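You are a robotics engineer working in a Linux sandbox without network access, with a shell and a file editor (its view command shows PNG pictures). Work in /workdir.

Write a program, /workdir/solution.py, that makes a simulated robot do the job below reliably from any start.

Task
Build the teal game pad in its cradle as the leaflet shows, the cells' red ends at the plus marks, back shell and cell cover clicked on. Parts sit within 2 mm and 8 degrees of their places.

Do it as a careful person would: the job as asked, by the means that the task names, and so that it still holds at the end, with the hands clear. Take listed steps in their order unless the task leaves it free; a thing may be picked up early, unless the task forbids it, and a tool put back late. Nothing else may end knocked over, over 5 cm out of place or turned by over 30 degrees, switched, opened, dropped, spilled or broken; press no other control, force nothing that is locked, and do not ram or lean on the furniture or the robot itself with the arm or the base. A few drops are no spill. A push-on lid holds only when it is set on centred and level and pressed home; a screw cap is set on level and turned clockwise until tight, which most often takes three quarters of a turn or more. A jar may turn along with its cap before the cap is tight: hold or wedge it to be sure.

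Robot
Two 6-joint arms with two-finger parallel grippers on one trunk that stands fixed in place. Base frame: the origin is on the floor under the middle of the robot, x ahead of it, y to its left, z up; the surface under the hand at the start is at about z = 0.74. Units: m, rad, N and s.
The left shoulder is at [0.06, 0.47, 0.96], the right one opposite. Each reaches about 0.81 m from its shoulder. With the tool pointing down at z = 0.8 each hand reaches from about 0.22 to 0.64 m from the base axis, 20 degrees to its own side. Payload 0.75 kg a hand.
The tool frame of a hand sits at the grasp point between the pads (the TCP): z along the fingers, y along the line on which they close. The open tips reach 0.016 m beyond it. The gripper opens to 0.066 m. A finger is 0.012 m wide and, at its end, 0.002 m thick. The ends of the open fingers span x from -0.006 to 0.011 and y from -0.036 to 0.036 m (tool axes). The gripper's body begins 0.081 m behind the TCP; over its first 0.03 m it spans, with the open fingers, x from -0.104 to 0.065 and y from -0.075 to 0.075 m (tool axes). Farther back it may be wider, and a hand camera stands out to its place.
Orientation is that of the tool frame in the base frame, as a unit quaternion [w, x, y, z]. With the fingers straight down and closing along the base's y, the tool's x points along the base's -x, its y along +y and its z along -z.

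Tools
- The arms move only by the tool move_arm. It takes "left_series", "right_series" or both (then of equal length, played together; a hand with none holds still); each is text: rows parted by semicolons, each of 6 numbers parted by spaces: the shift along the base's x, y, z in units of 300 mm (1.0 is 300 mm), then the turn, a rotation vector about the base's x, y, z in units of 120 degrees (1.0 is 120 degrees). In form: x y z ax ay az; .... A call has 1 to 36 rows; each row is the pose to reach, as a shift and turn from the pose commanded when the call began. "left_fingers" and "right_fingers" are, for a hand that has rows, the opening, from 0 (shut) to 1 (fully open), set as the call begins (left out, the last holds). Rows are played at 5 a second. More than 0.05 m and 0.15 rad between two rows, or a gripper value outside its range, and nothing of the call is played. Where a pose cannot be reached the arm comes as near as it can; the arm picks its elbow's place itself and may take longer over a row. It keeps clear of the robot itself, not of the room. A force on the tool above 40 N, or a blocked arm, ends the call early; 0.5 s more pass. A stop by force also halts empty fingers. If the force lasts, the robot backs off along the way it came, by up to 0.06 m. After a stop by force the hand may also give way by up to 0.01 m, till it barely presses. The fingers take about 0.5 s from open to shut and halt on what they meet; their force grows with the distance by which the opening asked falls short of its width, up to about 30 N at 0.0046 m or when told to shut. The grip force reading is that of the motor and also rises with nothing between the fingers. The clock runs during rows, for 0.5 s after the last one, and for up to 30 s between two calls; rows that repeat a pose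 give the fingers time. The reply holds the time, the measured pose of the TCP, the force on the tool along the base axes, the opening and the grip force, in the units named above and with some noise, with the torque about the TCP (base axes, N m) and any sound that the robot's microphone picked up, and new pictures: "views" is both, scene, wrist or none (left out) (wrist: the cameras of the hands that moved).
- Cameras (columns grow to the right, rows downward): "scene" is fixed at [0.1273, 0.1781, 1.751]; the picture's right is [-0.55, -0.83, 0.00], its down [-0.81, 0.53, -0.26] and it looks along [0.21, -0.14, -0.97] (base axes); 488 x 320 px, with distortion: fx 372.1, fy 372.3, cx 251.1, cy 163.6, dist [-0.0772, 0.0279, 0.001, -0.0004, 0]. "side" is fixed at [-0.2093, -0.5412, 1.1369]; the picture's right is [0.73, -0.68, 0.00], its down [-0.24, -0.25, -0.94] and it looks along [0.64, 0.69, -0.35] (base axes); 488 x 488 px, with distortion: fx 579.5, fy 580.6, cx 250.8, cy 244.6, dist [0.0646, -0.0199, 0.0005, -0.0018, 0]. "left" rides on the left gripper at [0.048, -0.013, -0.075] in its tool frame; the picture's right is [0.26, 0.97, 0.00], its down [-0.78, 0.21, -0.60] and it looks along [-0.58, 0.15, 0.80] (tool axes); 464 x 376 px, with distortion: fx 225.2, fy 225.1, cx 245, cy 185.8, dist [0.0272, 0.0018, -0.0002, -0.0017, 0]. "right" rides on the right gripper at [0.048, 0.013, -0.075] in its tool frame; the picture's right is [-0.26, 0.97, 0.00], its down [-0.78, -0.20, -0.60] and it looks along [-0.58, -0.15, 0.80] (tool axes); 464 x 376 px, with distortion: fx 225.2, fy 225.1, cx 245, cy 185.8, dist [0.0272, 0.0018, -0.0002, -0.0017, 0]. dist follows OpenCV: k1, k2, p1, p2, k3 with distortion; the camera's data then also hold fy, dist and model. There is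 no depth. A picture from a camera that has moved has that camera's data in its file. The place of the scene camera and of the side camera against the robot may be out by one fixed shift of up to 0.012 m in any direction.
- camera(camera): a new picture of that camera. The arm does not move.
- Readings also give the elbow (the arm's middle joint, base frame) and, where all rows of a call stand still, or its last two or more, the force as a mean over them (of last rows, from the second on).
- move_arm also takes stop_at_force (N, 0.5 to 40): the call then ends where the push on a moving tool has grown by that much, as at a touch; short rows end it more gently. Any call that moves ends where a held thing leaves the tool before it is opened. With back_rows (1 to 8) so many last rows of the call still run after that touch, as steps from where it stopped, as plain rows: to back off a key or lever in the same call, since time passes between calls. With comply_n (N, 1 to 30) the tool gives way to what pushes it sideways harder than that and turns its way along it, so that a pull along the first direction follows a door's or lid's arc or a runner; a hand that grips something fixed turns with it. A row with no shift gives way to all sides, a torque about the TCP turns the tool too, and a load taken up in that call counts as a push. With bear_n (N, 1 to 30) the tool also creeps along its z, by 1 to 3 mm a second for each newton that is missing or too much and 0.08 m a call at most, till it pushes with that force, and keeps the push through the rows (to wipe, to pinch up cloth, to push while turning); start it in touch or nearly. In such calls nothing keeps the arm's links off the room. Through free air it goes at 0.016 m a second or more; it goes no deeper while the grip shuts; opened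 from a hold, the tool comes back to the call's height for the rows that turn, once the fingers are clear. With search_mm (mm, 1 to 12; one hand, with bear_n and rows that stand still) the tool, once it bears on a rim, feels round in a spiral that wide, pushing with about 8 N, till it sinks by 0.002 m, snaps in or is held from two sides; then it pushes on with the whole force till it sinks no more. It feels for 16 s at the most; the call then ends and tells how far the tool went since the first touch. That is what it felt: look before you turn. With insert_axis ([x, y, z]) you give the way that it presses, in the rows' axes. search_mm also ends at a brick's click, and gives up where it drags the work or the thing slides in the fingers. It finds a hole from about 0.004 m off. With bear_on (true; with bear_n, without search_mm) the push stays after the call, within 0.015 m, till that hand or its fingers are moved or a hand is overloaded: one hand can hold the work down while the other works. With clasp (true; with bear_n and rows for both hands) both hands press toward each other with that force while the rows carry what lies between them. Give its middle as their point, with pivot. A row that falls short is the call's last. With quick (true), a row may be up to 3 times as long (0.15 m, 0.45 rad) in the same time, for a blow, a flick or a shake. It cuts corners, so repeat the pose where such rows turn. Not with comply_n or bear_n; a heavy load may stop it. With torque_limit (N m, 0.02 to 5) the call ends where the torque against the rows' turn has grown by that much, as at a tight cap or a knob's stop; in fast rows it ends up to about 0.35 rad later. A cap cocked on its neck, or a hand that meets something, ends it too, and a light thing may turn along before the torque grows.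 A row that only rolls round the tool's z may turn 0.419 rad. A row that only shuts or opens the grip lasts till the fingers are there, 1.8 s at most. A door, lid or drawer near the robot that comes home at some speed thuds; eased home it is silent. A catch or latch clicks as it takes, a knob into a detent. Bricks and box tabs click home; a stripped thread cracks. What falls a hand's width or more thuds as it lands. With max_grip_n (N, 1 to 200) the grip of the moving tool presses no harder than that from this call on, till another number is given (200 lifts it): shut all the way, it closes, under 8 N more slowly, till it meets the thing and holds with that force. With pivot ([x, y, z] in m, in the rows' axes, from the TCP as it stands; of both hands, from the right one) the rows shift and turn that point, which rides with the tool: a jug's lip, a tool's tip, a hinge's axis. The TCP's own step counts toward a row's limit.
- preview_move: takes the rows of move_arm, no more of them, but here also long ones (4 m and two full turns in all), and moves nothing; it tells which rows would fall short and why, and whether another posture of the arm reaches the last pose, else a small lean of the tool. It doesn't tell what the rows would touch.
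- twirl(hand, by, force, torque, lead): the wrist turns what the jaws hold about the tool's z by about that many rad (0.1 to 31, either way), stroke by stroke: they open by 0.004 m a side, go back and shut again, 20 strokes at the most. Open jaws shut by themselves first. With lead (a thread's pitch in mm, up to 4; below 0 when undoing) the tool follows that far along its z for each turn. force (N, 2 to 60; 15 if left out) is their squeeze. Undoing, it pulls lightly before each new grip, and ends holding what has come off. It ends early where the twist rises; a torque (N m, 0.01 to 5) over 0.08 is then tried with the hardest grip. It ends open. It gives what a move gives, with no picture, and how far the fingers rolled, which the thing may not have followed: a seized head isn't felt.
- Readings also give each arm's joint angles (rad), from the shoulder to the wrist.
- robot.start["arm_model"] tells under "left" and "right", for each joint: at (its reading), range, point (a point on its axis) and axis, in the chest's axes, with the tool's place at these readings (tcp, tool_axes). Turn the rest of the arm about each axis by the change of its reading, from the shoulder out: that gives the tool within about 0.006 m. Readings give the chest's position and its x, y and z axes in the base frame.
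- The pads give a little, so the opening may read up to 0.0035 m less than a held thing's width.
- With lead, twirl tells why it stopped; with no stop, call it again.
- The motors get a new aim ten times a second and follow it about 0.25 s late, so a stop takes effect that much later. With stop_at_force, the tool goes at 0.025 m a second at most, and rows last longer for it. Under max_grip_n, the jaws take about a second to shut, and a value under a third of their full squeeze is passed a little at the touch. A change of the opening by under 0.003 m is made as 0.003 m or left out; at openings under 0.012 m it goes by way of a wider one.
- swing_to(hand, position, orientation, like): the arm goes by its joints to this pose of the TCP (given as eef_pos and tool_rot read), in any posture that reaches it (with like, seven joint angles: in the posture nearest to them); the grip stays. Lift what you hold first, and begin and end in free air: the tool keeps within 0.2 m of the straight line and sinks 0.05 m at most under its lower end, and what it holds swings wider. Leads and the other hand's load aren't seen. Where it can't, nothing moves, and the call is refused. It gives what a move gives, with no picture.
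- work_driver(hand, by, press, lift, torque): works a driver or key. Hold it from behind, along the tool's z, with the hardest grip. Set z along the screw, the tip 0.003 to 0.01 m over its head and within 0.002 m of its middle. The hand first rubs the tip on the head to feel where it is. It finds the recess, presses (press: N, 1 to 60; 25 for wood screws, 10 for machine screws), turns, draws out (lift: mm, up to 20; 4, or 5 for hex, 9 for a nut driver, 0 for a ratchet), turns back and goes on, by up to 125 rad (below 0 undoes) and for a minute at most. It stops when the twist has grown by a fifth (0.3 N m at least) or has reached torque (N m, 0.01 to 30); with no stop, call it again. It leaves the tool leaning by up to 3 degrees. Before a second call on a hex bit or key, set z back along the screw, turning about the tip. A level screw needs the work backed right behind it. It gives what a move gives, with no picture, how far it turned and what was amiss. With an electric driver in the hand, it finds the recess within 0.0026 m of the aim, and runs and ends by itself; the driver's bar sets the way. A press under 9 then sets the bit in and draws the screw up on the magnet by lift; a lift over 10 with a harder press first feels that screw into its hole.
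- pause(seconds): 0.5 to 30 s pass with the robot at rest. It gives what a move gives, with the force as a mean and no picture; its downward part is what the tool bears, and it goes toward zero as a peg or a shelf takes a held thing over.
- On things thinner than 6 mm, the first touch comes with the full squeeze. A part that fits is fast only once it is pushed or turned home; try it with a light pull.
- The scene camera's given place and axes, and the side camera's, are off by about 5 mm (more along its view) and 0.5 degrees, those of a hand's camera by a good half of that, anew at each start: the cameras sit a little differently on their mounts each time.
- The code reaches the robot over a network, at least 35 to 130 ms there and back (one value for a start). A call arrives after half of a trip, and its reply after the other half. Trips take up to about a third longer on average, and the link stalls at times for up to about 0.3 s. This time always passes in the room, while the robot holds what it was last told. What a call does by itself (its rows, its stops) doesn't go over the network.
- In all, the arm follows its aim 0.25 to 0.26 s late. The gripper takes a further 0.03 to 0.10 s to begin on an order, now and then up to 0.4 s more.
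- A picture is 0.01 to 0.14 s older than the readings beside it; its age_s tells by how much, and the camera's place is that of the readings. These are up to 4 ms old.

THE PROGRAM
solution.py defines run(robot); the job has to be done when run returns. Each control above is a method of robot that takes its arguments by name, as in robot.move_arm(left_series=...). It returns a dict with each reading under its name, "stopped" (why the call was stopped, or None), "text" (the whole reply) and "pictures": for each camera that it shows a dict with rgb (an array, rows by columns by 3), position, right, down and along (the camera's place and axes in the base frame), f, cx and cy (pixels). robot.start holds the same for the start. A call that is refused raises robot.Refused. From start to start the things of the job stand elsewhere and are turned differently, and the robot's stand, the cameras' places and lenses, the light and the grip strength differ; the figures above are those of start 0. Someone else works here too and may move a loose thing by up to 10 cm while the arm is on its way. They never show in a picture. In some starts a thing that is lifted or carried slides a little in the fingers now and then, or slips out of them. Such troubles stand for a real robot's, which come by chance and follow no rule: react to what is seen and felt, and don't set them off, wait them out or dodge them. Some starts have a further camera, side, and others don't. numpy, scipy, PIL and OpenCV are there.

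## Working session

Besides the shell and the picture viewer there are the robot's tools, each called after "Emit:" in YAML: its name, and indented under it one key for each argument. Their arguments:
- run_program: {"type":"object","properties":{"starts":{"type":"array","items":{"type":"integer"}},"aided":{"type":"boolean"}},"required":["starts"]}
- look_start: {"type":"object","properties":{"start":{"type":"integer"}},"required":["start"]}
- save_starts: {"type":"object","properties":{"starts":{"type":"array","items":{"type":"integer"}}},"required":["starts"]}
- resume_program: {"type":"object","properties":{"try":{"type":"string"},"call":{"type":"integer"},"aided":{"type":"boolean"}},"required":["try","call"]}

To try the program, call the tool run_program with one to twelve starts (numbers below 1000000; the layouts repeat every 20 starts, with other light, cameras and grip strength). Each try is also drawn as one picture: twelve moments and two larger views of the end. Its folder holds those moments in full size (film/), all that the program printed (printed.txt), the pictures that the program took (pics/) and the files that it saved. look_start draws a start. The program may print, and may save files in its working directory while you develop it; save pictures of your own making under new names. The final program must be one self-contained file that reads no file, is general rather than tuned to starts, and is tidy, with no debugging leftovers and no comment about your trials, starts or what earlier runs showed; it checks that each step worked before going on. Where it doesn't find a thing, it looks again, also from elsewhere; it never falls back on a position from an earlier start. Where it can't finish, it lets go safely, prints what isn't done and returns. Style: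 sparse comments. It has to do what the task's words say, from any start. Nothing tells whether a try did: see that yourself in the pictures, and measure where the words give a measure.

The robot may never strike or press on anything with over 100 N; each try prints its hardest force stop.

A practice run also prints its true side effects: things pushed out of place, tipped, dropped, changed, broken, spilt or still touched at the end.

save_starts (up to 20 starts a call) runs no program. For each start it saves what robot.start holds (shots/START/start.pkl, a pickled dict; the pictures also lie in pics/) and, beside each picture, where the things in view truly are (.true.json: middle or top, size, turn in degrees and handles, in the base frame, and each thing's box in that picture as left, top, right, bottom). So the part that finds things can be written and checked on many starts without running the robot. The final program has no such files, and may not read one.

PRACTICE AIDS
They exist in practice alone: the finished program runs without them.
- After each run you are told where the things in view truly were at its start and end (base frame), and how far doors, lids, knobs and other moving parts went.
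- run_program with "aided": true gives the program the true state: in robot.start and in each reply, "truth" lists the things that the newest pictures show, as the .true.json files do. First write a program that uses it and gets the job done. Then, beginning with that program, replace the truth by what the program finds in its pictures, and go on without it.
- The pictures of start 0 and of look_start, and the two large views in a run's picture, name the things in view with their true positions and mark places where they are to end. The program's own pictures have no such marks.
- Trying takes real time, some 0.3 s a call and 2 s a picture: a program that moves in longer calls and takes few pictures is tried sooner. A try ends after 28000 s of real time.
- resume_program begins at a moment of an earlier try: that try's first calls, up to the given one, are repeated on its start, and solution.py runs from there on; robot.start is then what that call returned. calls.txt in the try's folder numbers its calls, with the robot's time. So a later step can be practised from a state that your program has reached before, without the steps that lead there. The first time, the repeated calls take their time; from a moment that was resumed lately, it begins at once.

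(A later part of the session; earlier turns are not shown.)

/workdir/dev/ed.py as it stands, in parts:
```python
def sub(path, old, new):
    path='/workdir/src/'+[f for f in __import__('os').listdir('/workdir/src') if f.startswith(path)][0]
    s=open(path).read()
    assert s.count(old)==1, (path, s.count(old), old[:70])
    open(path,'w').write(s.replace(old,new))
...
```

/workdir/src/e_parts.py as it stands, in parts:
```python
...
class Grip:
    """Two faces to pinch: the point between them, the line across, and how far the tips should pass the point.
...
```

```bash
cd /workdir; ls; wc -l src/*.py; diff -r src src_041 && echo same
```

```text
build.sh
det.sh
dev
final.sh
mont.py
pics
rank.sh
runs
s1.png
s2.png
sheet.png
shots
solution.py
solution_037.py
solution_040.py
src
src_021
src_022
src_023b
src_024
src_028
src_029
src_030
src_037
src_040
src_041
start0
tmp
tr.sh
up.py
   226 src/a_geometry.py
   259 src/b_arm.py
   208 src/c_vision.py
    93 src/d_fingers.py
   205 src/e_parts.py
    46 src/f_calibration.py
   204 src/g_planning.py
   323 src/h_search.py
   720 src/i_job.py
  2284 total
same
```

```bash
cd /workdir; cat dev/x13.py; cat build.sh final.sh; grep -n "38" src/e_parts.py
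```

```text
NAMES = {'square pad': 'square', 'narrow pad': 'narrow', 'board': 'board', 'cell': 'pad cell', 'back shell': 'back', 'cover': 'cover', 'motor': 'motor'}
def truths(job, kind):
    word = NAMES.get(kind.name, kind.name.split()[0])
    return [([round(1000 * x) for x in t['centre']], t.get('tilt'), t.get('yaw')) for a in job.arms if a is job.busy for t in a.reply.get('truth') or [] if word in t['name'] and 'centre' in t]
def skip_steps():
    n = int(os.getcwd().split('_start')[-1].split('_')[0]); rng = np.random.default_rng(n)
    chance = {SQUARE: 0.55, NARROW: 0.5, BACK: 0.5, COVER: 0.5, CELL: 0.35, BOARD: 0.3}
    drops = {s for s in STEPS if rng.random() < chance.get(s.kind, 0.17)}
    seek, place0, open0 = Job.seek, Job.place, Job.open_steps
    Job.open_steps = lambda self: open0(self) if time.time() - _T0 < 6000 else []
    def seek2(self, kind, setbacks):
        t = seek(self, kind, setbacks)
        trace('FOUND', kind.name, t.middle, 'tumble', kind.tumble(t.pose), 'truth', truths(self, kind))
        return t
    def place(self, plan, step):
        if step not in drops: return place0(self, plan, step)
        drops.remove(step)
        arm, thing = plan.arm, plan.thing
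        goal = lifted(inverse(self.front.pose) @ plan.put @ inverse(plan.grasp), -step.slack)
        hover = lifted(self.front.pose @ goal, step.stroke + 22) @ inverse(arm.hold)
        u = float(np.clip(rng.uniform(0, 1.1), 0, 1))
        T = hover if u == 1 else arm.tool_at((1 - u) * arm.q + u * arm.joints_for(hover))
        arm.travel(T if u == 1 else lifted(T, max(-arm.headroom(T), 0)))
        trace('DROP', thing.kind.name, u, carry(arm.tool @ arm.hold, thing.kind.shape.middle))
        arm.stay(4, opening=min(self.width + 3, FULL_GAP)); arm.stay(2, opening=0)
        raise Setback('dropped on purpose')
    Job.seek, Job.place = seek2, place
#!/bin/bash
cd /workdir; cat src/*.py dev/rec.py "$@" > solution.py; python -c "import ast;ast.parse(open('solution.py').read())"
#!/bin/bash
cd /workdir; cat src/*.py | grep -v '# dev$' > solution.py; python -c "import ast;ast.parse(open('solution.py').read())"
python -m pyflakes solution.py 2>/dev/null; grep -n "trace\|dump\|shown(\|told(\|record(\|open(\|__import__" solution.py; wc solution.py; awk 'length>150' solution.py | wc -l
137:NARROW = contact_pad('narrow pad', rect(38, 15.1, corner=4.4), [(12, 0), (-12, 0)], 2,
138:                     (Grip((0, 0, 2.2), Y, 15.1, 3), Grip((0, 0, 2.2), X, 38, 3, 1), Grip((0, 0, 0.3), X, 38, 1, 6)))
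```

```bash
cd /workdir; python - <<'E'
exec(open('dev/ed.py').read())
sub('e', ", Grip((0, 0, 0.3), X, 38, 1, 6)))", "))")
E
sed -n 136,139p src/e_parts.py; ./final.sh; cat src/i_job.py | sed -n 1,380p
```

```text
                     (Grip((0, 0, 2.2), Y, 42, 2.4),))
NARROW = contact_pad('narrow pad', rect(38, 15.1, corner=4.4), [(12, 0), (-12, 0)], 2,
                     (Grip((0, 0, 2.2), Y, 15.1, 3), Grip((0, 0, 2.2), X, 38, 3, 1)))
BOARD = circuit_board()
130:        self._trace()
154:    def _trace(self):
  2249  14245 113675 solution.py
0


# ---------------------------------------------------------------- the job

SHELL_FLOOR = TABLE + 14.6
EMPTY = 0.8
OVERVIEW = ((270, 330, -15), (420, 330, -10), (540, 330, 5), (520, 130, 10), (420, 90, -10), (270, 90, -15))
SHELL_VIEWS = ((50, 10, 0, 210), (165, 10, 15, 180), (100, 0, -20, 160), (-20, -15, -15, 160), (-85, 0, 20, 170), (-160, 20, 0, 160))
CHECK_VIEWS = ((180, 27), (0, 38), (90, 36), (-90, 36))
SURVEY = ((150, 270), (0, 270), (-150, 270), (-150, 130), (-150, 0), (150, 130), (150, 0),
          (170, -140), (170, -280), (110, -390), (0, -270), (-20, -400), (-150, -400), (-150, -270), (-150, -140), (0, -140))


def slanted(azimuth, slant):
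    return spin(Z * np.radians(azimuth)) @ spin(-Y * np.radians(slant)) @ -Z


def landmark(find):
    kind, T = find.thing.kind, settled(find.thing)
    return T, looseness(kind, T, 30, 0.5, 0.2, 10), [seen for seen in find.sightings if seen.support > 0.45]


def repose(views):
    for view in views:
        view.pose = view.arm.tool_at(view.q) @ view.arm.mount


class Insertion:
    """Steers a load into its seat by eye; where it lands on a rim, it is wiggled under a light push.

    Shifts are given outward from the arm's shoulder and across that."""

    def __init__(self, job, arm, step, seat):
        self.job, self.arm, self.step, self.seat, self.thing = job, arm, step, seat, arm.load
        outward = unit((carry(job.front.pose, seat[:3, 3]) - arm.shoulder) * (1, 1, 0))
        self.axes, self.at = np.c_[outward, np.cross(Z, outward), Z], None
        self.bias = (-0.9 if step.kind is BACK else -0.3, 0)

    def tool(self, height, shift=None, turn=(0, 0, 0)):
        shift = self.bias if shift is None else shift
        return nudged(self.job.front.pose @ self.seat, np.r_[self.axes @ (*shift, height), turn]) @ inverse(self.arm.hold)

    def hover(self, height):
        return self.tool(self.step.stroke + height)

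    def look(self, radius=0.0):
        """How far the load is off its seat."""
        if not self.job.watch_load(self.arm, widely=radius > 0) and radius:
            raise Setback(f'the {self.thing.kind.name} slid in the fingers')
        self.job.watch_base(self.arm, self.step.base, radius)
        error = difference(self.thing.pose, self.job.front.pose @ self.seat)
        trace('  ' + __import__('sys')._getframe(1).f_code.co_name.upper(), self.thing.kind.name, np.r_[error[:3] @ self.axes, error[3:] * 57], self.arm.force @ self.axes)  # dev
        self.at = error[:3] @ self.axes
        return self.at

    def wiggle(self, height, count):
        kind, slack, phase = self.thing.kind, self.step.slack, np.arange(1, 33) / 32
        swell = np.sin(np.pi * phase) ** 0.6
        sways = np.c_[(-1) ** count * (1 + 0.5 * count) * np.sin(2 * np.pi * phase), (4 + count) * swell * np.sin(10 * np.pi * phase)]
        twist = 0.07 * count if kind is CROSS else min(0.05, 0.7 / kind.shape.radius) * (kind.turns != ROUND)
        turns = np.outer(twist * swell * np.sin(7 * np.pi * phase), Z)
        tools = [self.tool(max(height - drop, slack - 2), *sway) for drop, *sway in zip(1.8 + 1.7 * phase, sways, turns)]
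        tools += [self.tool(max(height - drop, slack - 3), (0, 0)) for drop in (3.8, 4.4)]
        self.arm.follow(list(self.arm.joints_for(np.array(tools))), free=False, look=True)
        return self.look()

    def lower(self, height):
        self.arm.go(self.tool(height), 1, rest=2, free=False, look=True)
        return self.look()

    def descend(self, entered, deepest):
        """Lowers the load to the deepest height, or till it stalls below the height at which it has entered."""
        step = self.step
        height, stalls = step.stroke + 1.5, 0
        for _ in range(8):
            aim = height - 4 if height > step.slack + 4.5 else step.slack - 1
            before, height = height, (self.wiggle(height, stalls) if stalls else self.lower(aim))[2]
            stalls = 0 if height < (before - 1.2 if stalls else aim + 1.4) else stalls + 1
            if height < (entered if stalls else deepest) or stalls > (0 if step.fit == 'snap' else 2) or self.aside > 3.8:
                break

    @property
    def aside(self):
        return np.hypot(*self.at[:2])

    def sink(self):
        """Tells whether the load went in."""
        step = self.step
        self.descend(0.45 * step.stroke, step.slack + 1.2)
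        for _ in range(3 * (step.kind is BACK)):
            if self.aside > 1.3 or self.at[2] > step.stroke + 1:
                self.lower(max(self.at[2] - 3, 0.5))
        return self.aside < 3 and self.at[2] < (step.stroke + 3 if step.fit == 'snap' else 0.6 * step.stroke)

    def run(self):
        arm, hides_base = self.arm, self.thing.kind is BACK
        if hides_base:
            arm.travel(shifted(self.hover(27), -50 * X), look=True)
            self.look(5)
        arm.travel(self.hover(22), look=True)
        self.look(0 if hides_base else 5)
        for attempt in range(5):
            if attempt:
                arm.relax()
                arm.go(lifted(arm.tool, 8), 2, free=False)
                arm.go(self.hover(14), 3, look=True)
                self.look(3)
            for height in (9, 5, 1.5):
                arm.go(self.hover(height), 4 if height > 5 else 1.5, look=True)
                self.look()
            if self.sink():
                return
        raise Setback(f'the {self.thing.kind.name} does not go in')


class Driving(Insertion):
    """A tight part would slide in the fingers if it were pushed onto the rim, so the push stays light till it begins to sink.

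    From then on it is never lifted, as the shell would come along."""

    def shove(self, newtons):
        self.arm.go(self.tool(max(self.at[2] - 4, -1)), 1, free=False)
        self.arm.push(newtons, look=True)
        return self.look()

    def enters(self):
        landed, deep = self.at[2], self.step.stroke - 2.6
        for stalls in range(3):
            if stalls:
                self.wiggle(self.at[2], stalls)
            if (self.aside < 1.8 or self.at[2] < deep) and self.shove(15)[2] < max(landed - 1, deep + 0.4 * stalls):
                return True
        return False

    def sink(self):
        self.descend(self.step.stroke - 0.9, self.step.stroke - 0.9)
        if self.at[2] > self.step.stroke - 0.3 or not self.enters():
            return False
        if self.shove(23)[2] > 0.2:
            self.shove(31)
        return True


class Hooking(Insertion):
    """A shoulder key dips its low corner into the notch, is drawn against the wall, then along it, then down.

    Shifts are given toward the key's low side and away from the shell."""

    def __init__(self, job, arm, step, seat):
        super().__init__(job, arm, step, seat)
        self.axes = job.front.pose[:3, :3] * (arm.sign, 1, 1)

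    def hover(self, height):
        inward = 0.25 * min(height, 12) + 0.3
        return self.tool(self.step.stroke + height, (inward - 3.2, 1.5 - inward), np.radians(-1.2 * self.arm.sign) * Z)

    def slide(self, *target, sway=0.0):
        phase = np.linspace(0, 1, 25 if sway else 3 + int(np.linalg.norm(target - self.at)))[1:]
        tools = []
        for (*shift, height), wave in zip(self.at + np.outer(phase, target - self.at), sway * np.sin(6 * np.pi * phase)):
            turn = np.radians((1.2 + 0.5 * wave) * Z + np.clip(6.5 - height, 0, 3) * self.axes[:, 1])
            tools.append(self.tool(height, np.add(shift, wave), -self.arm.sign * turn))
        self.arm.follow(self.arm.creep(tools), rest=2, free=False, look=True)
        return self.look()

    def sink(self):
        any(self.slide(-3.2, 1.5, height)[2] < 10.2 for height in (9.1, 7.9, 6.7))
        if self.at[2] > 11.8 or self.slide(-2.2, -2.3, 8.3)[1] < -1.9:
            return False
        if self.at[2] > 8.4 and not any(self.slide(-2.5, -1.3, height)[2] < 8.4 for height in (6.9, 5.5, 4.1)):
            return False
        if not any(self.slide(along, -1.4, 6.3)[0] > -1.2 for along in (1.5, 3)):
            return False
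        sway = 0
        for _ in range(5):
            along, out, height = self.at
            if height < 3.1 or sway > 3 or max(abs(along), abs(out)) > 2.2:
                break
            sway += 1.5 * (self.slide(along + 0.4, out - 0.5, max(height - 5, 1 - sway / 2), sway=sway)[2] > height - 1.5)
        return self.at[2] < 4.8 and abs(self.at[1]) < 2.2


class Job:
    def __init__(self, robot):
        self.robot = robot
        self.arms = [Arm(robot, side) for side in ('left', 'right')]
        self.busy = self.front = self.surveyed = self.mat = self.bare = self.grasp = self.width = None
        self.things, self.last_seen, self.flaws = [], {}, []

    # ------------------------------------------------------------ looking

    def use(self, arm):
        if self.busy not in (None, arm):
            self.busy.travel(self.busy.home)
        self.busy = arm

    def view_from(self, arm, T):
        self.use(arm)
        arm.travel(T, look=True, opening=FULL_GAP)
        return arm.picture

    def view_of(self, target, distance=160, ray=slanted(0, 12)):
        options = [(*viewpoint(arm, target, distance, ray), arm) for arm in self.arms]
        _, T, arm = min(options, key=lambda option: option[0] + 0.7 * (option[2] is not self.busy))
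        return self.view_from(arm, T)

    def survey(self):
        """Calibrates the arms and cameras on the front shell and on the parts that it finds."""
        for arm in self.arms:
            arm.swing(arm.joints_for(arm.home))
        views = []
        for arm in self.arms[::-1]:
            own = [self.view_from(arm, aimed((x, -arm.sign * y, 925), 0, lean)) for x, y, lean in OVERVIEW]
            arm.mount = measure_mount(own, arm.nominal_mount)
            for view in own:
                mask_fingers(view, arm.mount, view.gap)
            views += own
        repose(views)
        self.set_mat(views)
        shell = self.find_shell(views)
        for x, y in SURVEY:
            views.append(self.view_of(np.r_[self.mat + (x, y), TABLE], 190))
        balance(views, self.mat)
        self.things = [self.front, Thing(CRADLE, self.front.pose, local=np.eye(4))]
        marks = find_parts(views, self.mat, self.things, [[SQUARE, CELL, CROSS, MOTOR, KEYS['pink'], KEYS['purple']]])
        self.surveyed = levelled(calibrate(self.arms, [shell] + [landmark(find) for find in marks if find.score > 0.45])[0])
        self.move_shell(self.surveyed)
        trace('calib2', self.front.pose[:3, 3], heading(self.front.pose), [a.errors * 1000 for a in self.arms])  # dev
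        repose(views)
        self.set_mat(views)
        groups = [[BACK], [BOARD, SQUARE, COVER], [NARROW, CELL, CROSS], [SHOULDER, MOTOR, MENU, *KEYS.values()]]
        for find in find_parts(views, self.mat, self.things, groups):
            find.thing.sure = find.score > 0.46
            self.things.append(find.thing)
        dump(what='survey', mat=self.mat, front=self.front.pose, things=[(t.kind.name, t.pose) for t in self.things], arms=[(a.mount, a.errors) for a in self.arms])  # dev

    def set_mat(self, views):
        balance(views, self.arms[0].mat)
        self.mat, self.bare = find_mat(views)
        for arm in self.arms:
            arm.mat = self.mat

    def find_shell(self, views):
        """Looks at the front shell from all round with both hands and returns it as a landmark."""
        area = np.linalg.norm(BENCH - self.mat, axis=2) < 65
        spots = likely_spots(views, FRONT, [lifted(np.eye(4), SHELL_FLOOR - TABLE)], TABLE, area, 1)
        if not spots:
            raise Setback('the front shell is not on the mat')
        T = expected = turned(Z, -90, spots[0][0][:3, 3])
        trace('mat', self.mat, 'shell', T[:3, 3])  # dev
        prior, seen = doubt(30, 0.5, 0.1, 5), []
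        for arm in self.arms:
            outward = np.degrees(np.arctan2(*(T[:3, 3] - arm.shoulder)[1::-1]))
            for roll, lean, side, distance in SHELL_VIEWS * 2:
                count = sum(s.picture.arm is arm for s in seen)
                if count == len(SHELL_VIEWS):
                    break
                ray = spin(Z * np.radians(outward)) @ spin(X * np.radians(side)) @ slanted(0, lean + 15)
                view = self.view_from(arm, viewpoint(arm, T[:3, 3], distance, ray, outward + roll)[1])
                views.append(view)
                guesses = [lifted(T, rise) @ turned(Z, yaw) for yaw in ((-9, -6, -3, 0, 3, 6, 9) if count < 3 else (0,))
                           for rise in ((-10, 0, 10) if count < 1 else (0,))]
                start = max((sweep(view, FRONT.shape, U, 40 if count < 2 else 12) for U in guesses), key=lambda item: item[0])[1]
                sighting = fit(view, FRONT.shape, start, doubt(30, 30, 10, 10), (6, 4, 3, 2, 1.5, 1, 0.8, 0.8))
                trace('shell', arm.side, sighting.support, sighting.count)  # dev
                if sighting.support > 0.45 and sighting.count > 150:
                    seen.append(sighting)
                    T, = calibrate(self.arms, [(expected, prior, seen)])
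            if count < 3:
                raise Setback('the front shell cannot be made out')
        repose(views)
        self.front = Thing(FRONT, T, local=np.eye(4))
        trace('calib', T[:3, 3], heading(T), [a.errors * 1000 for a in self.arms])  # dev
        return expected, prior, seen

    def move_shell(self, T):
        for thing in self.things:
            if thing.local is not None:
                thing.pose = T @ thing.local

    def in_shell(self, point):
        return (abs(carry(inverse(self.front.pose), point)[:2]) < (95, 45)).all()

    def sight(self, picture, thing, prior, radius=0.0, mean=None):
        others = screens(self.things, thing)
        start = sweep(picture, thing.kind.shape, thing.pose, radius, others)[1] if radius else thing.pose
        seen = fit(picture, thing.kind.shape, start, prior, (3, 2, 1.5, 1, 0.8, 0.8), others, thing.pose if mean is None else mean)
        shown(seen, thing)  # dev
        return seen

    def watch_base(self, arm, kind, radius=0.0):
        """Finds the shell anew; the cradle and the surveyed place keep the fit from settling on wrong edges."""
        base = next(thing for thing in self.things if thing.kind is kind and thing.local is not None)
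        picture, others, usual = arm.picture, screens(self.things, base), self.surveyed @ base.local
        whole, prior = CRADLED if kind is FRONT else kind.shape, doubt(3, 2, 0.3, 1) if radius else doubt(0.7, 0.5, 0.2, 0.3)

        def fitted(shape, start, *spreads):
            return fit(picture, shape, start, prior, spreads, others, levelled(start))

        def apart(seen, T):
            return np.linalg.norm(difference(seen.pose, T)[:3])

        def worth(seen):
            return seen.support - 0.025 * max(apart(seen, usual) - 1, 0)

        seen = fitted(kind.shape, base.pose, 3, 2, 1.5, 1, 0.8, 0.8)
        if radius or worth(seen) < 0.66:
            starts = base.pose, usual, sweep(picture, whole, usual, radius + 4, others)[1]
            rough = max((fitted(whole, start, 3, 2, 1.5, 1) for start in starts), key=worth)
            fine = fitted(kind.shape, rough.pose, 1.5, 1, 0.8, 0.8)
            if apart(seen, fine.pose) > 2.5 or worth(fine) > worth(seen):
                seen = fine
        shown(seen, base)  # dev
        trace('   base', seen.support, seen.support, seen.count, difference(seen.pose, usual) * [1, 1, 1, 57, 57, 57])  # dev
        if worth(seen) > 0.33 and seen.count > 40:
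            self.move_shell(seen.pose @ inverse(base.local))
        elif radius:
            self.move_shell(self.surveyed)

    def watch_load(self, arm, loose=0.5, widely=True):
        """Finds how the load sits between the fingers; tells whether that is still about as it was taken."""
        thing, axes, expected = arm.load, both(arm.tool[:3, :3]), arm.tool @ arm.hold
        if arm.gap < EMPTY:
            raise Setback(f'the {thing.kind.name} left the fingers')

        def sight(turn, slack, twist, radius):
            thing.pose = arm.tool @ turned(Y, turn, TIP) @ pose(-TIP) @ arm.hold
            prior = axes @ np.diag(np.r_[slack, 0.5, slack, np.radians([0.6, twist, 0.6])] ** -2.0) @ axes.T
            ray = np.r_[unit(thing.middle - arm.picture.pose[:3, 3]), 0, 0, 0]
            prior += looseness(thing.kind, thing.pose, 99, 99, 99, 99) + 40 * np.outer(ray, ray)
            return self.sight(arm.picture, thing, prior, radius)

        def slide(hold, grasp):
            return np.linalg.norm(difference(inverse(hold) @ pose(TIP), grasp @ pose(TIP)).reshape(2, 3), axis=1)

        def worth(seen):
            return seen.evidence - slide(inverse(arm.tool) @ seen.pose, inverse(arm.hold)) @ (0.4, 9)

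        seen = sight(0, loose, 1, 0)
        if seen.support < 0.45:
            tries = [(0, 3, 1.5, 4)] + widely * [(0, 4, 1.5, 13), *((turn, 4, 5, 13) for turn in (-12, 12, -25, 25))]
            wide = max(itertools.starmap(sight, tries), key=worth)
            if worth(wide) > 1.15 * seen.evidence + 6 and wide.support > seen.support + 0.04:
                seen = wide
        trace('   held', seen.support, seen.count, axes.T @ difference(seen.pose, expected) * [1, 1, 1, 57, 57, 57])  # dev
        thing.pose = seen.pose if seen.support > thing.kind.clarity else expected
        arm.hold = inverse(arm.tool) @ thing.pose
        return seen.support > 0.24 and arm.holds(self.width) and (slide(arm.hold, self.grasp) < (3.5, 0.15)).all()

    def read_turn(self, thing):
        """The cross key shows its turn only by the square post on its back."""
        moment = 0
        for azimuth in (0, 120, 240):
            view = self.view_of(thing.middle, 125, slanted(azimuth, 13))
            seen = self.sight(view, thing, looseness(CROSS, thing.pose, 8, 0.5, 0.5, 1), 10)
            if seen.support > CROSS.clarity:
                thing.pose = seen.pose
                moment += squareness(view, seen.pose @ pose(16 * Z))
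        trace('   turn', np.degrees(np.angle(moment)) / 4, abs(moment))  # dev
        thing.pose = thing.pose @ turned(Z, np.degrees(np.angle(moment)) / 4)
        if thing.pose[2, 3] < TABLE + 2.5:
            thing.pose = settled(thing)

    def forget(self, thing):
        self.things.remove(thing)
        self.last_seen[thing.kind] = thing.pose

    def scan(self, kind, start, setbacks):
        """Looks for a part close to the start, then round about, then over the whole bench."""
        near, turn = np.r_[self.mat if start is None else start[:2], TABLE], CHANCE.uniform(0, 360)
        rounds = [(60, [(near, 150, slanted(turn + azimuth, 22)) for azimuth in (0, 120, 240)]),
                  (170, [(near + spin(Z * np.radians(turn + 60 * k)) @ X * 85, 170, slanted(turn, 12)) for k in range(6)]),
                  (999, [(np.r_[self.mat + at + CHANCE.uniform(-30, 30, 2), TABLE], 180, slanted(turn, 12)) for at in SURVEY])]
        rivals, views = (MENU, KEYS['white']) if kind in (MENU, KEYS['white']) else (kind,), []
        for radius, looks in rounds[2 * (start is None):]:
            for target, *look in looks:
                views.append(self.view_of(np.maximum(target, (TRUNK + 30, -999, 0)), *look))
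                if self.in_shell(target):
                    views[-1].pose = self.surveyed @ self.locate(views[-1], FRONT)[1]
            self.move_shell(self.surveyed)
```

```bash
cd /workdir; cat src/i_job.py | sed -n 380,720p
```

```text
            self.move_shell(self.surveyed)
            balance(views, self.mat)
            area = search_area(self.mat, [thing for thing in self.things if thing.local is None], 0.9)
            area *= np.linalg.norm(BENCH - near[:2], axis=2) < radius
            finds = [find for rival in rivals for anyhow in (False, True) for find in search(views, rival, self.things, area, anyhow)]
            finds = [find for find in assign(finds, self.things, needed) if find.thing.kind is kind]
            trace('seek', kind.name, radius, *[f'{f.score:.2f}@{f.thing.middle.round(1)} up{f.thing.pose[2, 2]:.2f}' for f in finds[:3]])  # dev
            if finds and finds[0].score > max({60: 0.43, 170: 0.46, 999: 0.3}[radius] - 0.02 * setbacks, 0.27):
                finds[0].thing.sure = radius < 999 or finds[0].score > 0.5
                return finds[0].thing
        raise Setback(f'no {kind.name} is to be seen')

    def seek(self, kind, setbacks):
        """Finds a missing part, with a second look if it lies far from where it was.

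        A small key looks nearly the same upside down, so it is taken to point as it did before."""
        last = self.last_seen.pop(kind, None)
        start = None if last is None else carry(last, kind.shape.middle)
        thing = self.scan(kind, start, setbacks)
        if last is None or np.linalg.norm((thing.middle - start)[:2]) > 22:
            thing = self.scan(kind, thing.middle, setbacks)
        if last is not None and kind in SMALL_KEYS and thing.pose[:3, 2] @ last[:3, 2] < -0.7:
            thing.pose = end_for_end(thing)
        self.things.append(thing)
        return thing

    def free_spots(self, thing):
        """Spots of bare mat with room for the thing and the fingers, each nearest to a handy place."""
        taken = cv2.blur(self.bare, (5, 5)) < 0.35
        taken |= (abs(BENCH - self.mat) > MAT / 2).any(2)
        for other in self.things:
            if other is not thing:
                taken |= footprint(other, 0)
        room = PITCH * cv2.distanceTransform((~taken).astype(np.uint8), cv2.DIST_L2, 5)
        spots = BENCH[room >= min(thing.kind.shape.radius + 18, 0.9 * room.max())]
        return [spots[np.linalg.norm(spots - handy, axis=1).argmin()] for handy in ((310, 0), (350, 150), (350, -150), (450, 260), (450, -260))]

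    # ------------------------------------------------------------ handling

    def room(self, thing, tool, width):
        """The opening for which the fingers have room beside the thing."""
        return width + Relief([other for other in self.things if other is not thing], thing.middle).stroke(tool, width)

    def pick(self, plan):
        arm, thing, kind = plan.arm, plan.thing, plan.thing.kind
        self.use(arm)
        known = thing.pose = plan.pick @ inverse(plan.grasp)
        thing.local = None
        prior = looseness(kind, known, 8, *((2, 3) if kind is BOARD else (0.5, 0.5)), 8)
        top = carry(known, kind.shape.corners)[:, 2].max() - carry(plan.pick, TIP)[2]

        def look(radius):
            seen = self.sight(arm.picture, thing, prior, radius, known)
            trace('   see', seen.support, seen.count, difference(seen.pose, thing.pose) * [1, 1, 1, 57, 57, 57])  # dev
            if seen.support > kind.clarity and seen.count > 25:
                thing.pose = seen.pose
            elif radius > 2:
                self.forget(thing)
                raise Setback(f'the {kind.name} is not where it was')
            return both(arm.tool[:3, :3]).T @ difference(thing.pose @ plan.grasp, arm.tool)

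        opening = plan.width + 5 if kind is CROSS else self.room(thing, plan.pick, plan.width)
        arm.travel(lifted(plan.pick, top + 28), look=True, opening=opening + 3, max_grip_n=kind.squeeze)
        look(10)
        if (np.linalg.norm(difference(thing.pose, known).reshape(2, 3), axis=1) > (7, 0.17)).any():
            return False
        for attempt in range(4):
            if attempt:
                arm.go(lifted(arm.tool, top + 14), 3, look=True)
                look(2)
            for height in (top + 8, top + 2.5, 0):
                arm.go(lifted(thing.pose @ plan.grasp, height), 4 if height > top + 5 else 1.5, free=height > 0, look=True, opening=opening)
                miss = look(2 * (height > top + 5))
            if (abs(miss[:3]) < np.array([1.2 + kind.shape.radius / 40, 2, 1.1]) * (1 + attempt / 4)).all():
                break
            trace('   miss', miss)  # dev
        with contextlib.suppress(Setback):
            arm.stay(6, opening=0)
        trace('   gap', arm.gap, plan.width, arm.reply[arm.side + '_grasp_force'], 'miss', miss * [1, 1, 1, 57, 57, 57])  # dev
        width = plan.width if plan.seats else min(kind.grasps[1], key=lambda width: abs(width - 1.3 - arm.gap))
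        if arm.astray or not arm.holds(width) or abs(miss[2]) > 3:
            self.forget(thing)
            self.let_go(arm, max(arm.gap + 6, opening))
            raise Setback(f'the grip on the {kind.name} failed')
        arm.load, arm.hold = thing, nudged(inverse(plan.grasp), miss * (1, 0, 1, 0, 1, 0))
        self.grasp, self.width = plan.grasp, width
        if kind not in (BOARD, SQUARE, NARROW):
            self.bare[footprint(thing, 12)] = 1
        arm.go(lifted(arm.tool, 20), 6, look=True)
        self.watch_load(arm, 1)
        return True

    def let_go(self, arm, opening):
        arm.relax()
        arm.stay(4, opening=opening)
        if arm.gap < arm.opening - 1:
            trace('   blocked', arm.gap, arm.opening)  # dev
            arm.stay(3, opening=min(arm.opening - 3, arm.gap - 1))
        arm.load = None
        arm.go(lifted(arm.tool, 30), 5, free=False, look=True)

    def put_down(self, arm, goal):
        thing = arm.load
        arm.travel(lifted(goal @ inverse(arm.hold), 15), look=True)
        self.watch_load(arm)
        arm.go(lifted(goal @ inverse(arm.hold), 5), 2.5)
        arm.go(lifted(goal @ inverse(arm.hold), -1), 1.5, rest=2, free=False)
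        thing.pose = shifted(goal, (arm.tool @ arm.hold - goal)[:3, 3] * (1, 1, 0))
        self.let_go(arm, self.room(thing, arm.tool, max(self.width, arm.gap)))

    def set_aside(self, arm):
        kind, spots = arm.load.kind, self.free_spots(arm.load)
        rests = np.vstack([rest @ kind.symmetries[:1 if rest[2, 2] > 0.99 else None] for rest in kind.rests])
        goals = np.vstack([turned(Z, yaw, (*spot, TABLE)) @ rests for spot in spots for yaw in range(0, 360, 15)])
        tools = goals @ inverse(arm.hold)
        cost = np.minimum(strain(arm, tools) + strain(arm, lifted(tools, 65)), 99) + 10 * tools[:, 2, 2]
        cost += np.tile([kind.tumble(rest) / 12 for rest in rests], len(goals) // len(rests))
        cost += 200 * (carry_all(tools, HAND_CORNERS)[..., 2].min(1) < TABLE - 2)
        for share in np.array_split(np.arange(len(goals)), len(spots)):
            cost[share] += Relief([thing for thing in self.things if thing is not arm.load], goals[share[0], :3, 3]).clash(kind.shape, goals[share])
        self.put_down(arm, goals[cost.argmin()])

    def press(self, thing, newtons, whim):
        """Presses straight down on the middle of a part with the fingertips."""
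        kind, anyhow = thing.kind, range(0, 360, 15)
        top = np.r_[thing.middle[:2], carry(thing.pose, kind.shape.corners)[:, 2].max() + 2.5]
        yaws, opening = {BACK: ((90, 270), FULL_GAP), CELL: ((0, 180), 4), COVER: (anyhow, 28), SQUARE: (anyhow, 16),
                         NARROW: ((90, 270), 16), SHOULDER: ((90, 270), 4)}.get(kind, (anyhow, 3))
        tools = np.array([aimed(top, heading(self.front.pose) + yaw, lean) @ turned(X, side) @ pose(-TIP)
                          for yaw in yaws for lean in range(-40, 41, 4) for side in ((-20, -10, 0, 10, 20) if opening < 5 else (0,))])
        costs = np.array([strain(arm, lifted(tools, -20)) + strain(arm, lifted(tools, 40)) + 30 * tools[:, 2, 2]
                          + (arm is not self.busy) for arm in self.arms])
        which, k = np.unravel_index((costs + whim * CHANCE.random(costs.shape)).argmin(), costs.shape)
        arm, local = self.arms[which], inverse(self.front.pose) @ tools[k]
        dip = top[2] - carry(tools[k], on_fingers(finger_section(TIP[2]), opening))[..., 2].min()
        self.use(arm)
        arm.travel(lifted(tools[k], dip + 25), look=True, opening=opening)
        self.watch_base(arm, {CELL: BOARD, BACK: BACK, COVER: BACK}.get(kind, FRONT), 4)
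        for height in (10, 4, -1.5):
            arm.go(lifted(self.front.pose @ local, height + dip * (kind is not CELL)), 1.5 + height / 4 * (height > 0), free=height > 0)
        trace(' PRESS', kind.name, arm.side, angle(tools[k][:3, 2], -Z), dip)  # dev
        with contextlib.suppress(Setback):
            arm.push(newtons)
        arm.travel(lifted(tools[k], dip + 30), look=True)

    def locate(self, view, base):
        """The view with its camera's pose in the shell's frame, as the base in the picture tells it."""
        self.watch_base(view.arm, base, 4)
        return view, inverse(self.front.pose) @ view.pose

    def misfit(self, thing, step, cameras):
        """Measures a part in the views; tells how far it is off its pose, in units of what may pass.

        A small key that sits low is upside down."""
        kind, others = thing.kind, screens(self.things, thing)
        for view, camera in cameras.items():
            view.pose = self.front.pose @ camera
        balance(list(cameras), self.mat)
        views = list(cameras) if len(cameras) <= 5 else ranked(list(cameras), thing.middle, kind.shape.radius, others)[:5]
        find = max((examine(views, kind, lifted(thing.pose, rise * step.stroke), others, 3, 5) for rise in (0, 0.5, 1)), key=lambda find: find.score)
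        if kind in SMALL_KEYS:
            upside_down = examine(views, kind, lifted(end_for_end(thing), -1.5), others, 3, 5)
            low = (thing.middle - find.thing.middle)[2] > (0.9 if kind is MENU else 0.45)
            if low or upside_down.score * upside_down.evidence > 1.33 * find.score * find.evidence:
                find = upside_down
        error = both(self.front.pose[:3, :3]).T @ difference(*(T @ pose(kind.shape.middle) for T in (find.thing.pose, thing.pose)))
        trace(' CHECK', kind.name, find.score, error * [1, 1, 1, 57, 57, 57], [round(float(s.support), 2) for s in find.sightings])  # dev
        dump(what='check', kind=kind.name, error=error, score=find.score, cameras=list(cameras.values()))  # dev
        if step.fit == 'tight' and error[2] < 0:
            error[2] /= 2
        return find, error / step.margins

    def inspect(self, thing, step, seat):
        """Looks at a part in its seat from several sides and returns its misfit."""
        thing.pose, thing.local, thing.sure = self.front.pose @ seat, seat, False
        cameras = dict([self.locate(self.busy.picture, step.base)])
        for pair in (CHECK_VIEWS[:2], CHECK_VIEWS[2:]):
            cameras.update(self.locate(self.view_of(thing.middle, 125, slanted(*look)), step.base) for look in pair)
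            find, error = self.misfit(thing, step, cameras)
            if find.score > 0.5 and (np.delete(abs(error), [2] * (step.fit == 'snap')) < 0.75).all():
                break
        if find.score < thing.least:
            self.forget(thing)
            raise Setback(f'the {thing.kind.name} is not in its seat')
        thing.pose, thing.local, thing.sure = find.thing.pose, inverse(self.front.pose) @ find.thing.pose, True
        return error

    def review(self, kinds):
        """Makes sure that the seated parts of these kinds are still in place, before another one hides them."""
        trace('REVIEW')  # dev
        cameras = dict(self.locate(self.view_of(carry(self.front.pose, (x, 5, 0)), 135, slanted(*look)), FRONT)
                       for x in (-45, 45) for look in CHECK_VIEWS)
        for thing in [thing for thing in self.things if thing.step and thing.kind in kinds]:
            find, error = self.misfit(thing, thing.step, cameras)
            if find.score < thing.least or (abs(error) > 1.15).any():
                step, thing.step = thing.step, None
                self.view_of(thing.middle, 125)
                self.secure(thing, step, thing.local, self.snaps)

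    def secure(self, thing, step, seat, snaps):
        """Checks the part in its seat, and presses it home where it lies true but high, or has not clicked."""
        presses, leeway, proud, askew = {'loose': (1, 0.3, -1, 1.4), 'tight': (3, 0.3, 0, 2.2), 'snap': (3, 0, 2.5, 1.4)}[step.fit]
        for attempt in range(presses + 1):
            if step.fit == 'snap' and self.snaps > snaps:
                break
            error = self.inspect(thing, step, seat)
            if (abs(error) < 1 + leeway * attempt).all() and (step.fit != 'snap' or attempt == presses):
                break
            entered = (error * step.margins)[2] < step.stroke + proud and abs(np.delete(error, 2)).max() < askew
            if entered and attempt < presses and thing.kind is not BOARD:
                self.press(thing, 11 if step.fit == 'loose' else 35, 3 * attempt)
            elif entered and step.fit == 'tight':
                self.flaws.append(f'{thing.kind.name} fully home')
            else:
                raise Setback(f'the {thing.kind.name} does not sit right')
        thing.step, thing.local = step, seat
        self.move_shell(self.front.pose)

    @property
    def snaps(self):
        return sum(arm.snaps for arm in self.arms)

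    def place(self, plan, step):
        arm, thing, snaps = plan.arm, plan.thing, self.snaps
        goal = lifted(inverse(self.front.pose) @ plan.put @ inverse(plan.grasp), -step.slack)
        {SHOULDER: Hooking, MOTOR: Driving}.get(thing.kind, Insertion)(self, arm, step, goal).run()
        self.let_go(arm, plan.width + 4 if thing.kind is SQUARE else self.room(thing, arm.tool, plan.width))
        self.secure(thing, step, step.nearest_seat(goal), snaps)

    def plan(self, thing, step, detour, whim):
        goals = np.array([step.goals(self.front.pose, arm) for arm in self.arms])
        return plan_transfer(self.arms, self.things, thing, goals, self.free_spots(thing), detour, whim)

    def relay(self, plan):
        fallen = plan.thing.kind.tumble(plan.pick @ inverse(plan.grasp)) > FALLEN
        self.put_down(plan.arm, plan.put @ inverse(plan.grasp))
        if fallen:
            self.forget(plan.thing)

    def clear_away(self, things):
        """Moves the first of these loose things that can be moved to a free spot."""
        for thing in things:
            plan = self.plan(thing, next(step for step in STEPS if step.kind is thing.kind), -99, 0.5)
            told(plan)  # dev
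            if np.isfinite(plan.cost) and not plan.seats:
                if self.pick(plan):
                    self.relay(plan)
                return

    def fetch(self, step, setbacks):
        """Looks for a part that is missing; it may lie in its seat, or under the board."""
        try:
            thing = self.seek(step.kind, setbacks)
        except Setback:
            self.clear_away([thing for thing in self.things if thing.kind is BOARD and not thing.step and thing.middle[2] > TABLE + 10])
            raise
        seat = step.nearest_seat(inverse(self.front.pose) @ thing.pose)
        if (abs(difference(self.front.pose @ seat, thing.pose)) < (3, 3, step.stroke + 3, 0.3, 0.3, 0.3)).all():
            thing.least = 0.3
            self.secure(thing, step, seat, self.snaps)

    def advance(self, step, setbacks):
        """Takes a part one leg nearer to its seat."""
        loose = [thing for thing in self.things if thing.kind is step.kind and not thing.step]
        if not loose or step.kind in self.last_seen:
            return self.fetch(step, setbacks)
        loose = [thing for thing in loose if not covered(thing, self.things)] or loose
        loose = [thing for thing in loose if self.in_shell(thing.middle)] or loose
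        if step.kind is CROSS and loose[0].sure and loose[0].pose[2, 2] > 0.9:
            self.read_turn(loose[0])
        plan = min((self.plan(thing, step, 3 + setbacks, 0.5 * setbacks) for thing in loose), key=lambda plan: plan.cost + 3 * (not plan.thing.sure))
        told(plan)  # dev
        if not plan.thing.sure:
            self.forget(plan.thing)
        elif not np.isfinite(plan.cost):
            self.clear_away(obstacles(self.arms, self.things, plan.thing))
            self.forget(plan.thing)
            raise Setback(f'the {step.kind.name} cannot be reached')
        elif self.pick(plan):
            self.place(plan, step) if plan.seats else self.relay(plan)

    def recover(self):
        """Leaves the working hand empty, with its load put down or noted as lost."""
        arm = self.busy
        arm.stay(6)
        if arm.gap > EMPTY and not arm.opening:
            self.set_aside(arm)
        else:
            arm.load.pose = arm.tool @ arm.hold
            self.forget(arm.load)
            self.let_go(arm, self.width + 4)

    def open_steps(self):
        return [step for step in STEPS if not any(thing.step is step for thing in self.things)]

    def build(self):
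        tries, setbacks, reviewed = dict.fromkeys(STEPS, 0), dict.fromkeys(STEPS, 0), set()
        while self.open_steps() and tries[step := self.open_steps()[0]] + setbacks[step] < 36:
            checkpoint(self)  # dev
            try:
                if self.busy.load:
                    self.recover()
                if step.hides and step not in reviewed:
                    self.review(step.hides)
                    reviewed.add(step)
                self.advance(step, setbacks[step])
            except (Setback, self.robot.Refused) as setback:
                print(f'{step.kind.name}: {setback}')
                trace('SETBACK', setback)  # dev
                setbacks[step] += 1
                if setbacks[step] > 8: break  # dev
            tries[step] += 1

    def finish(self):
        """Lets go and takes the hands clear."""
        for arm in sorted(self.arms, key=lambda arm: arm is not self.busy):
            for _ in range(3):
                with contextlib.suppress(Setback, self.robot.Refused):
                    if arm.load:
                        self.recover()
                    arm.travel(arm.home)
                    break


def run(robot):
    robot = Recorder(robot)  # dev
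    job = Job(robot)
    if restore(job): job.survey = lambda: 0  # dev
    skip_steps()  # dev
    for _ in range(3):
        try:
            job.survey()
        except (Setback, robot.Refused) as setback:
            print(f'survey: {setback}')
        else:
            job.build()
            break
    job.finish()
    left = [step.kind.name for step in job.open_steps()] + job.flaws
    print('Not done: ' + ', '.join(left) if left else 'The game pad is built.')
    print('real', round(time.time() - _T0), 'cpu', round(time.process_time()), 'sim', job.busy.reply['clock'], 'MB', __import__('resource').getrusage(0).ru_maxrss // 1024)  # dev
```

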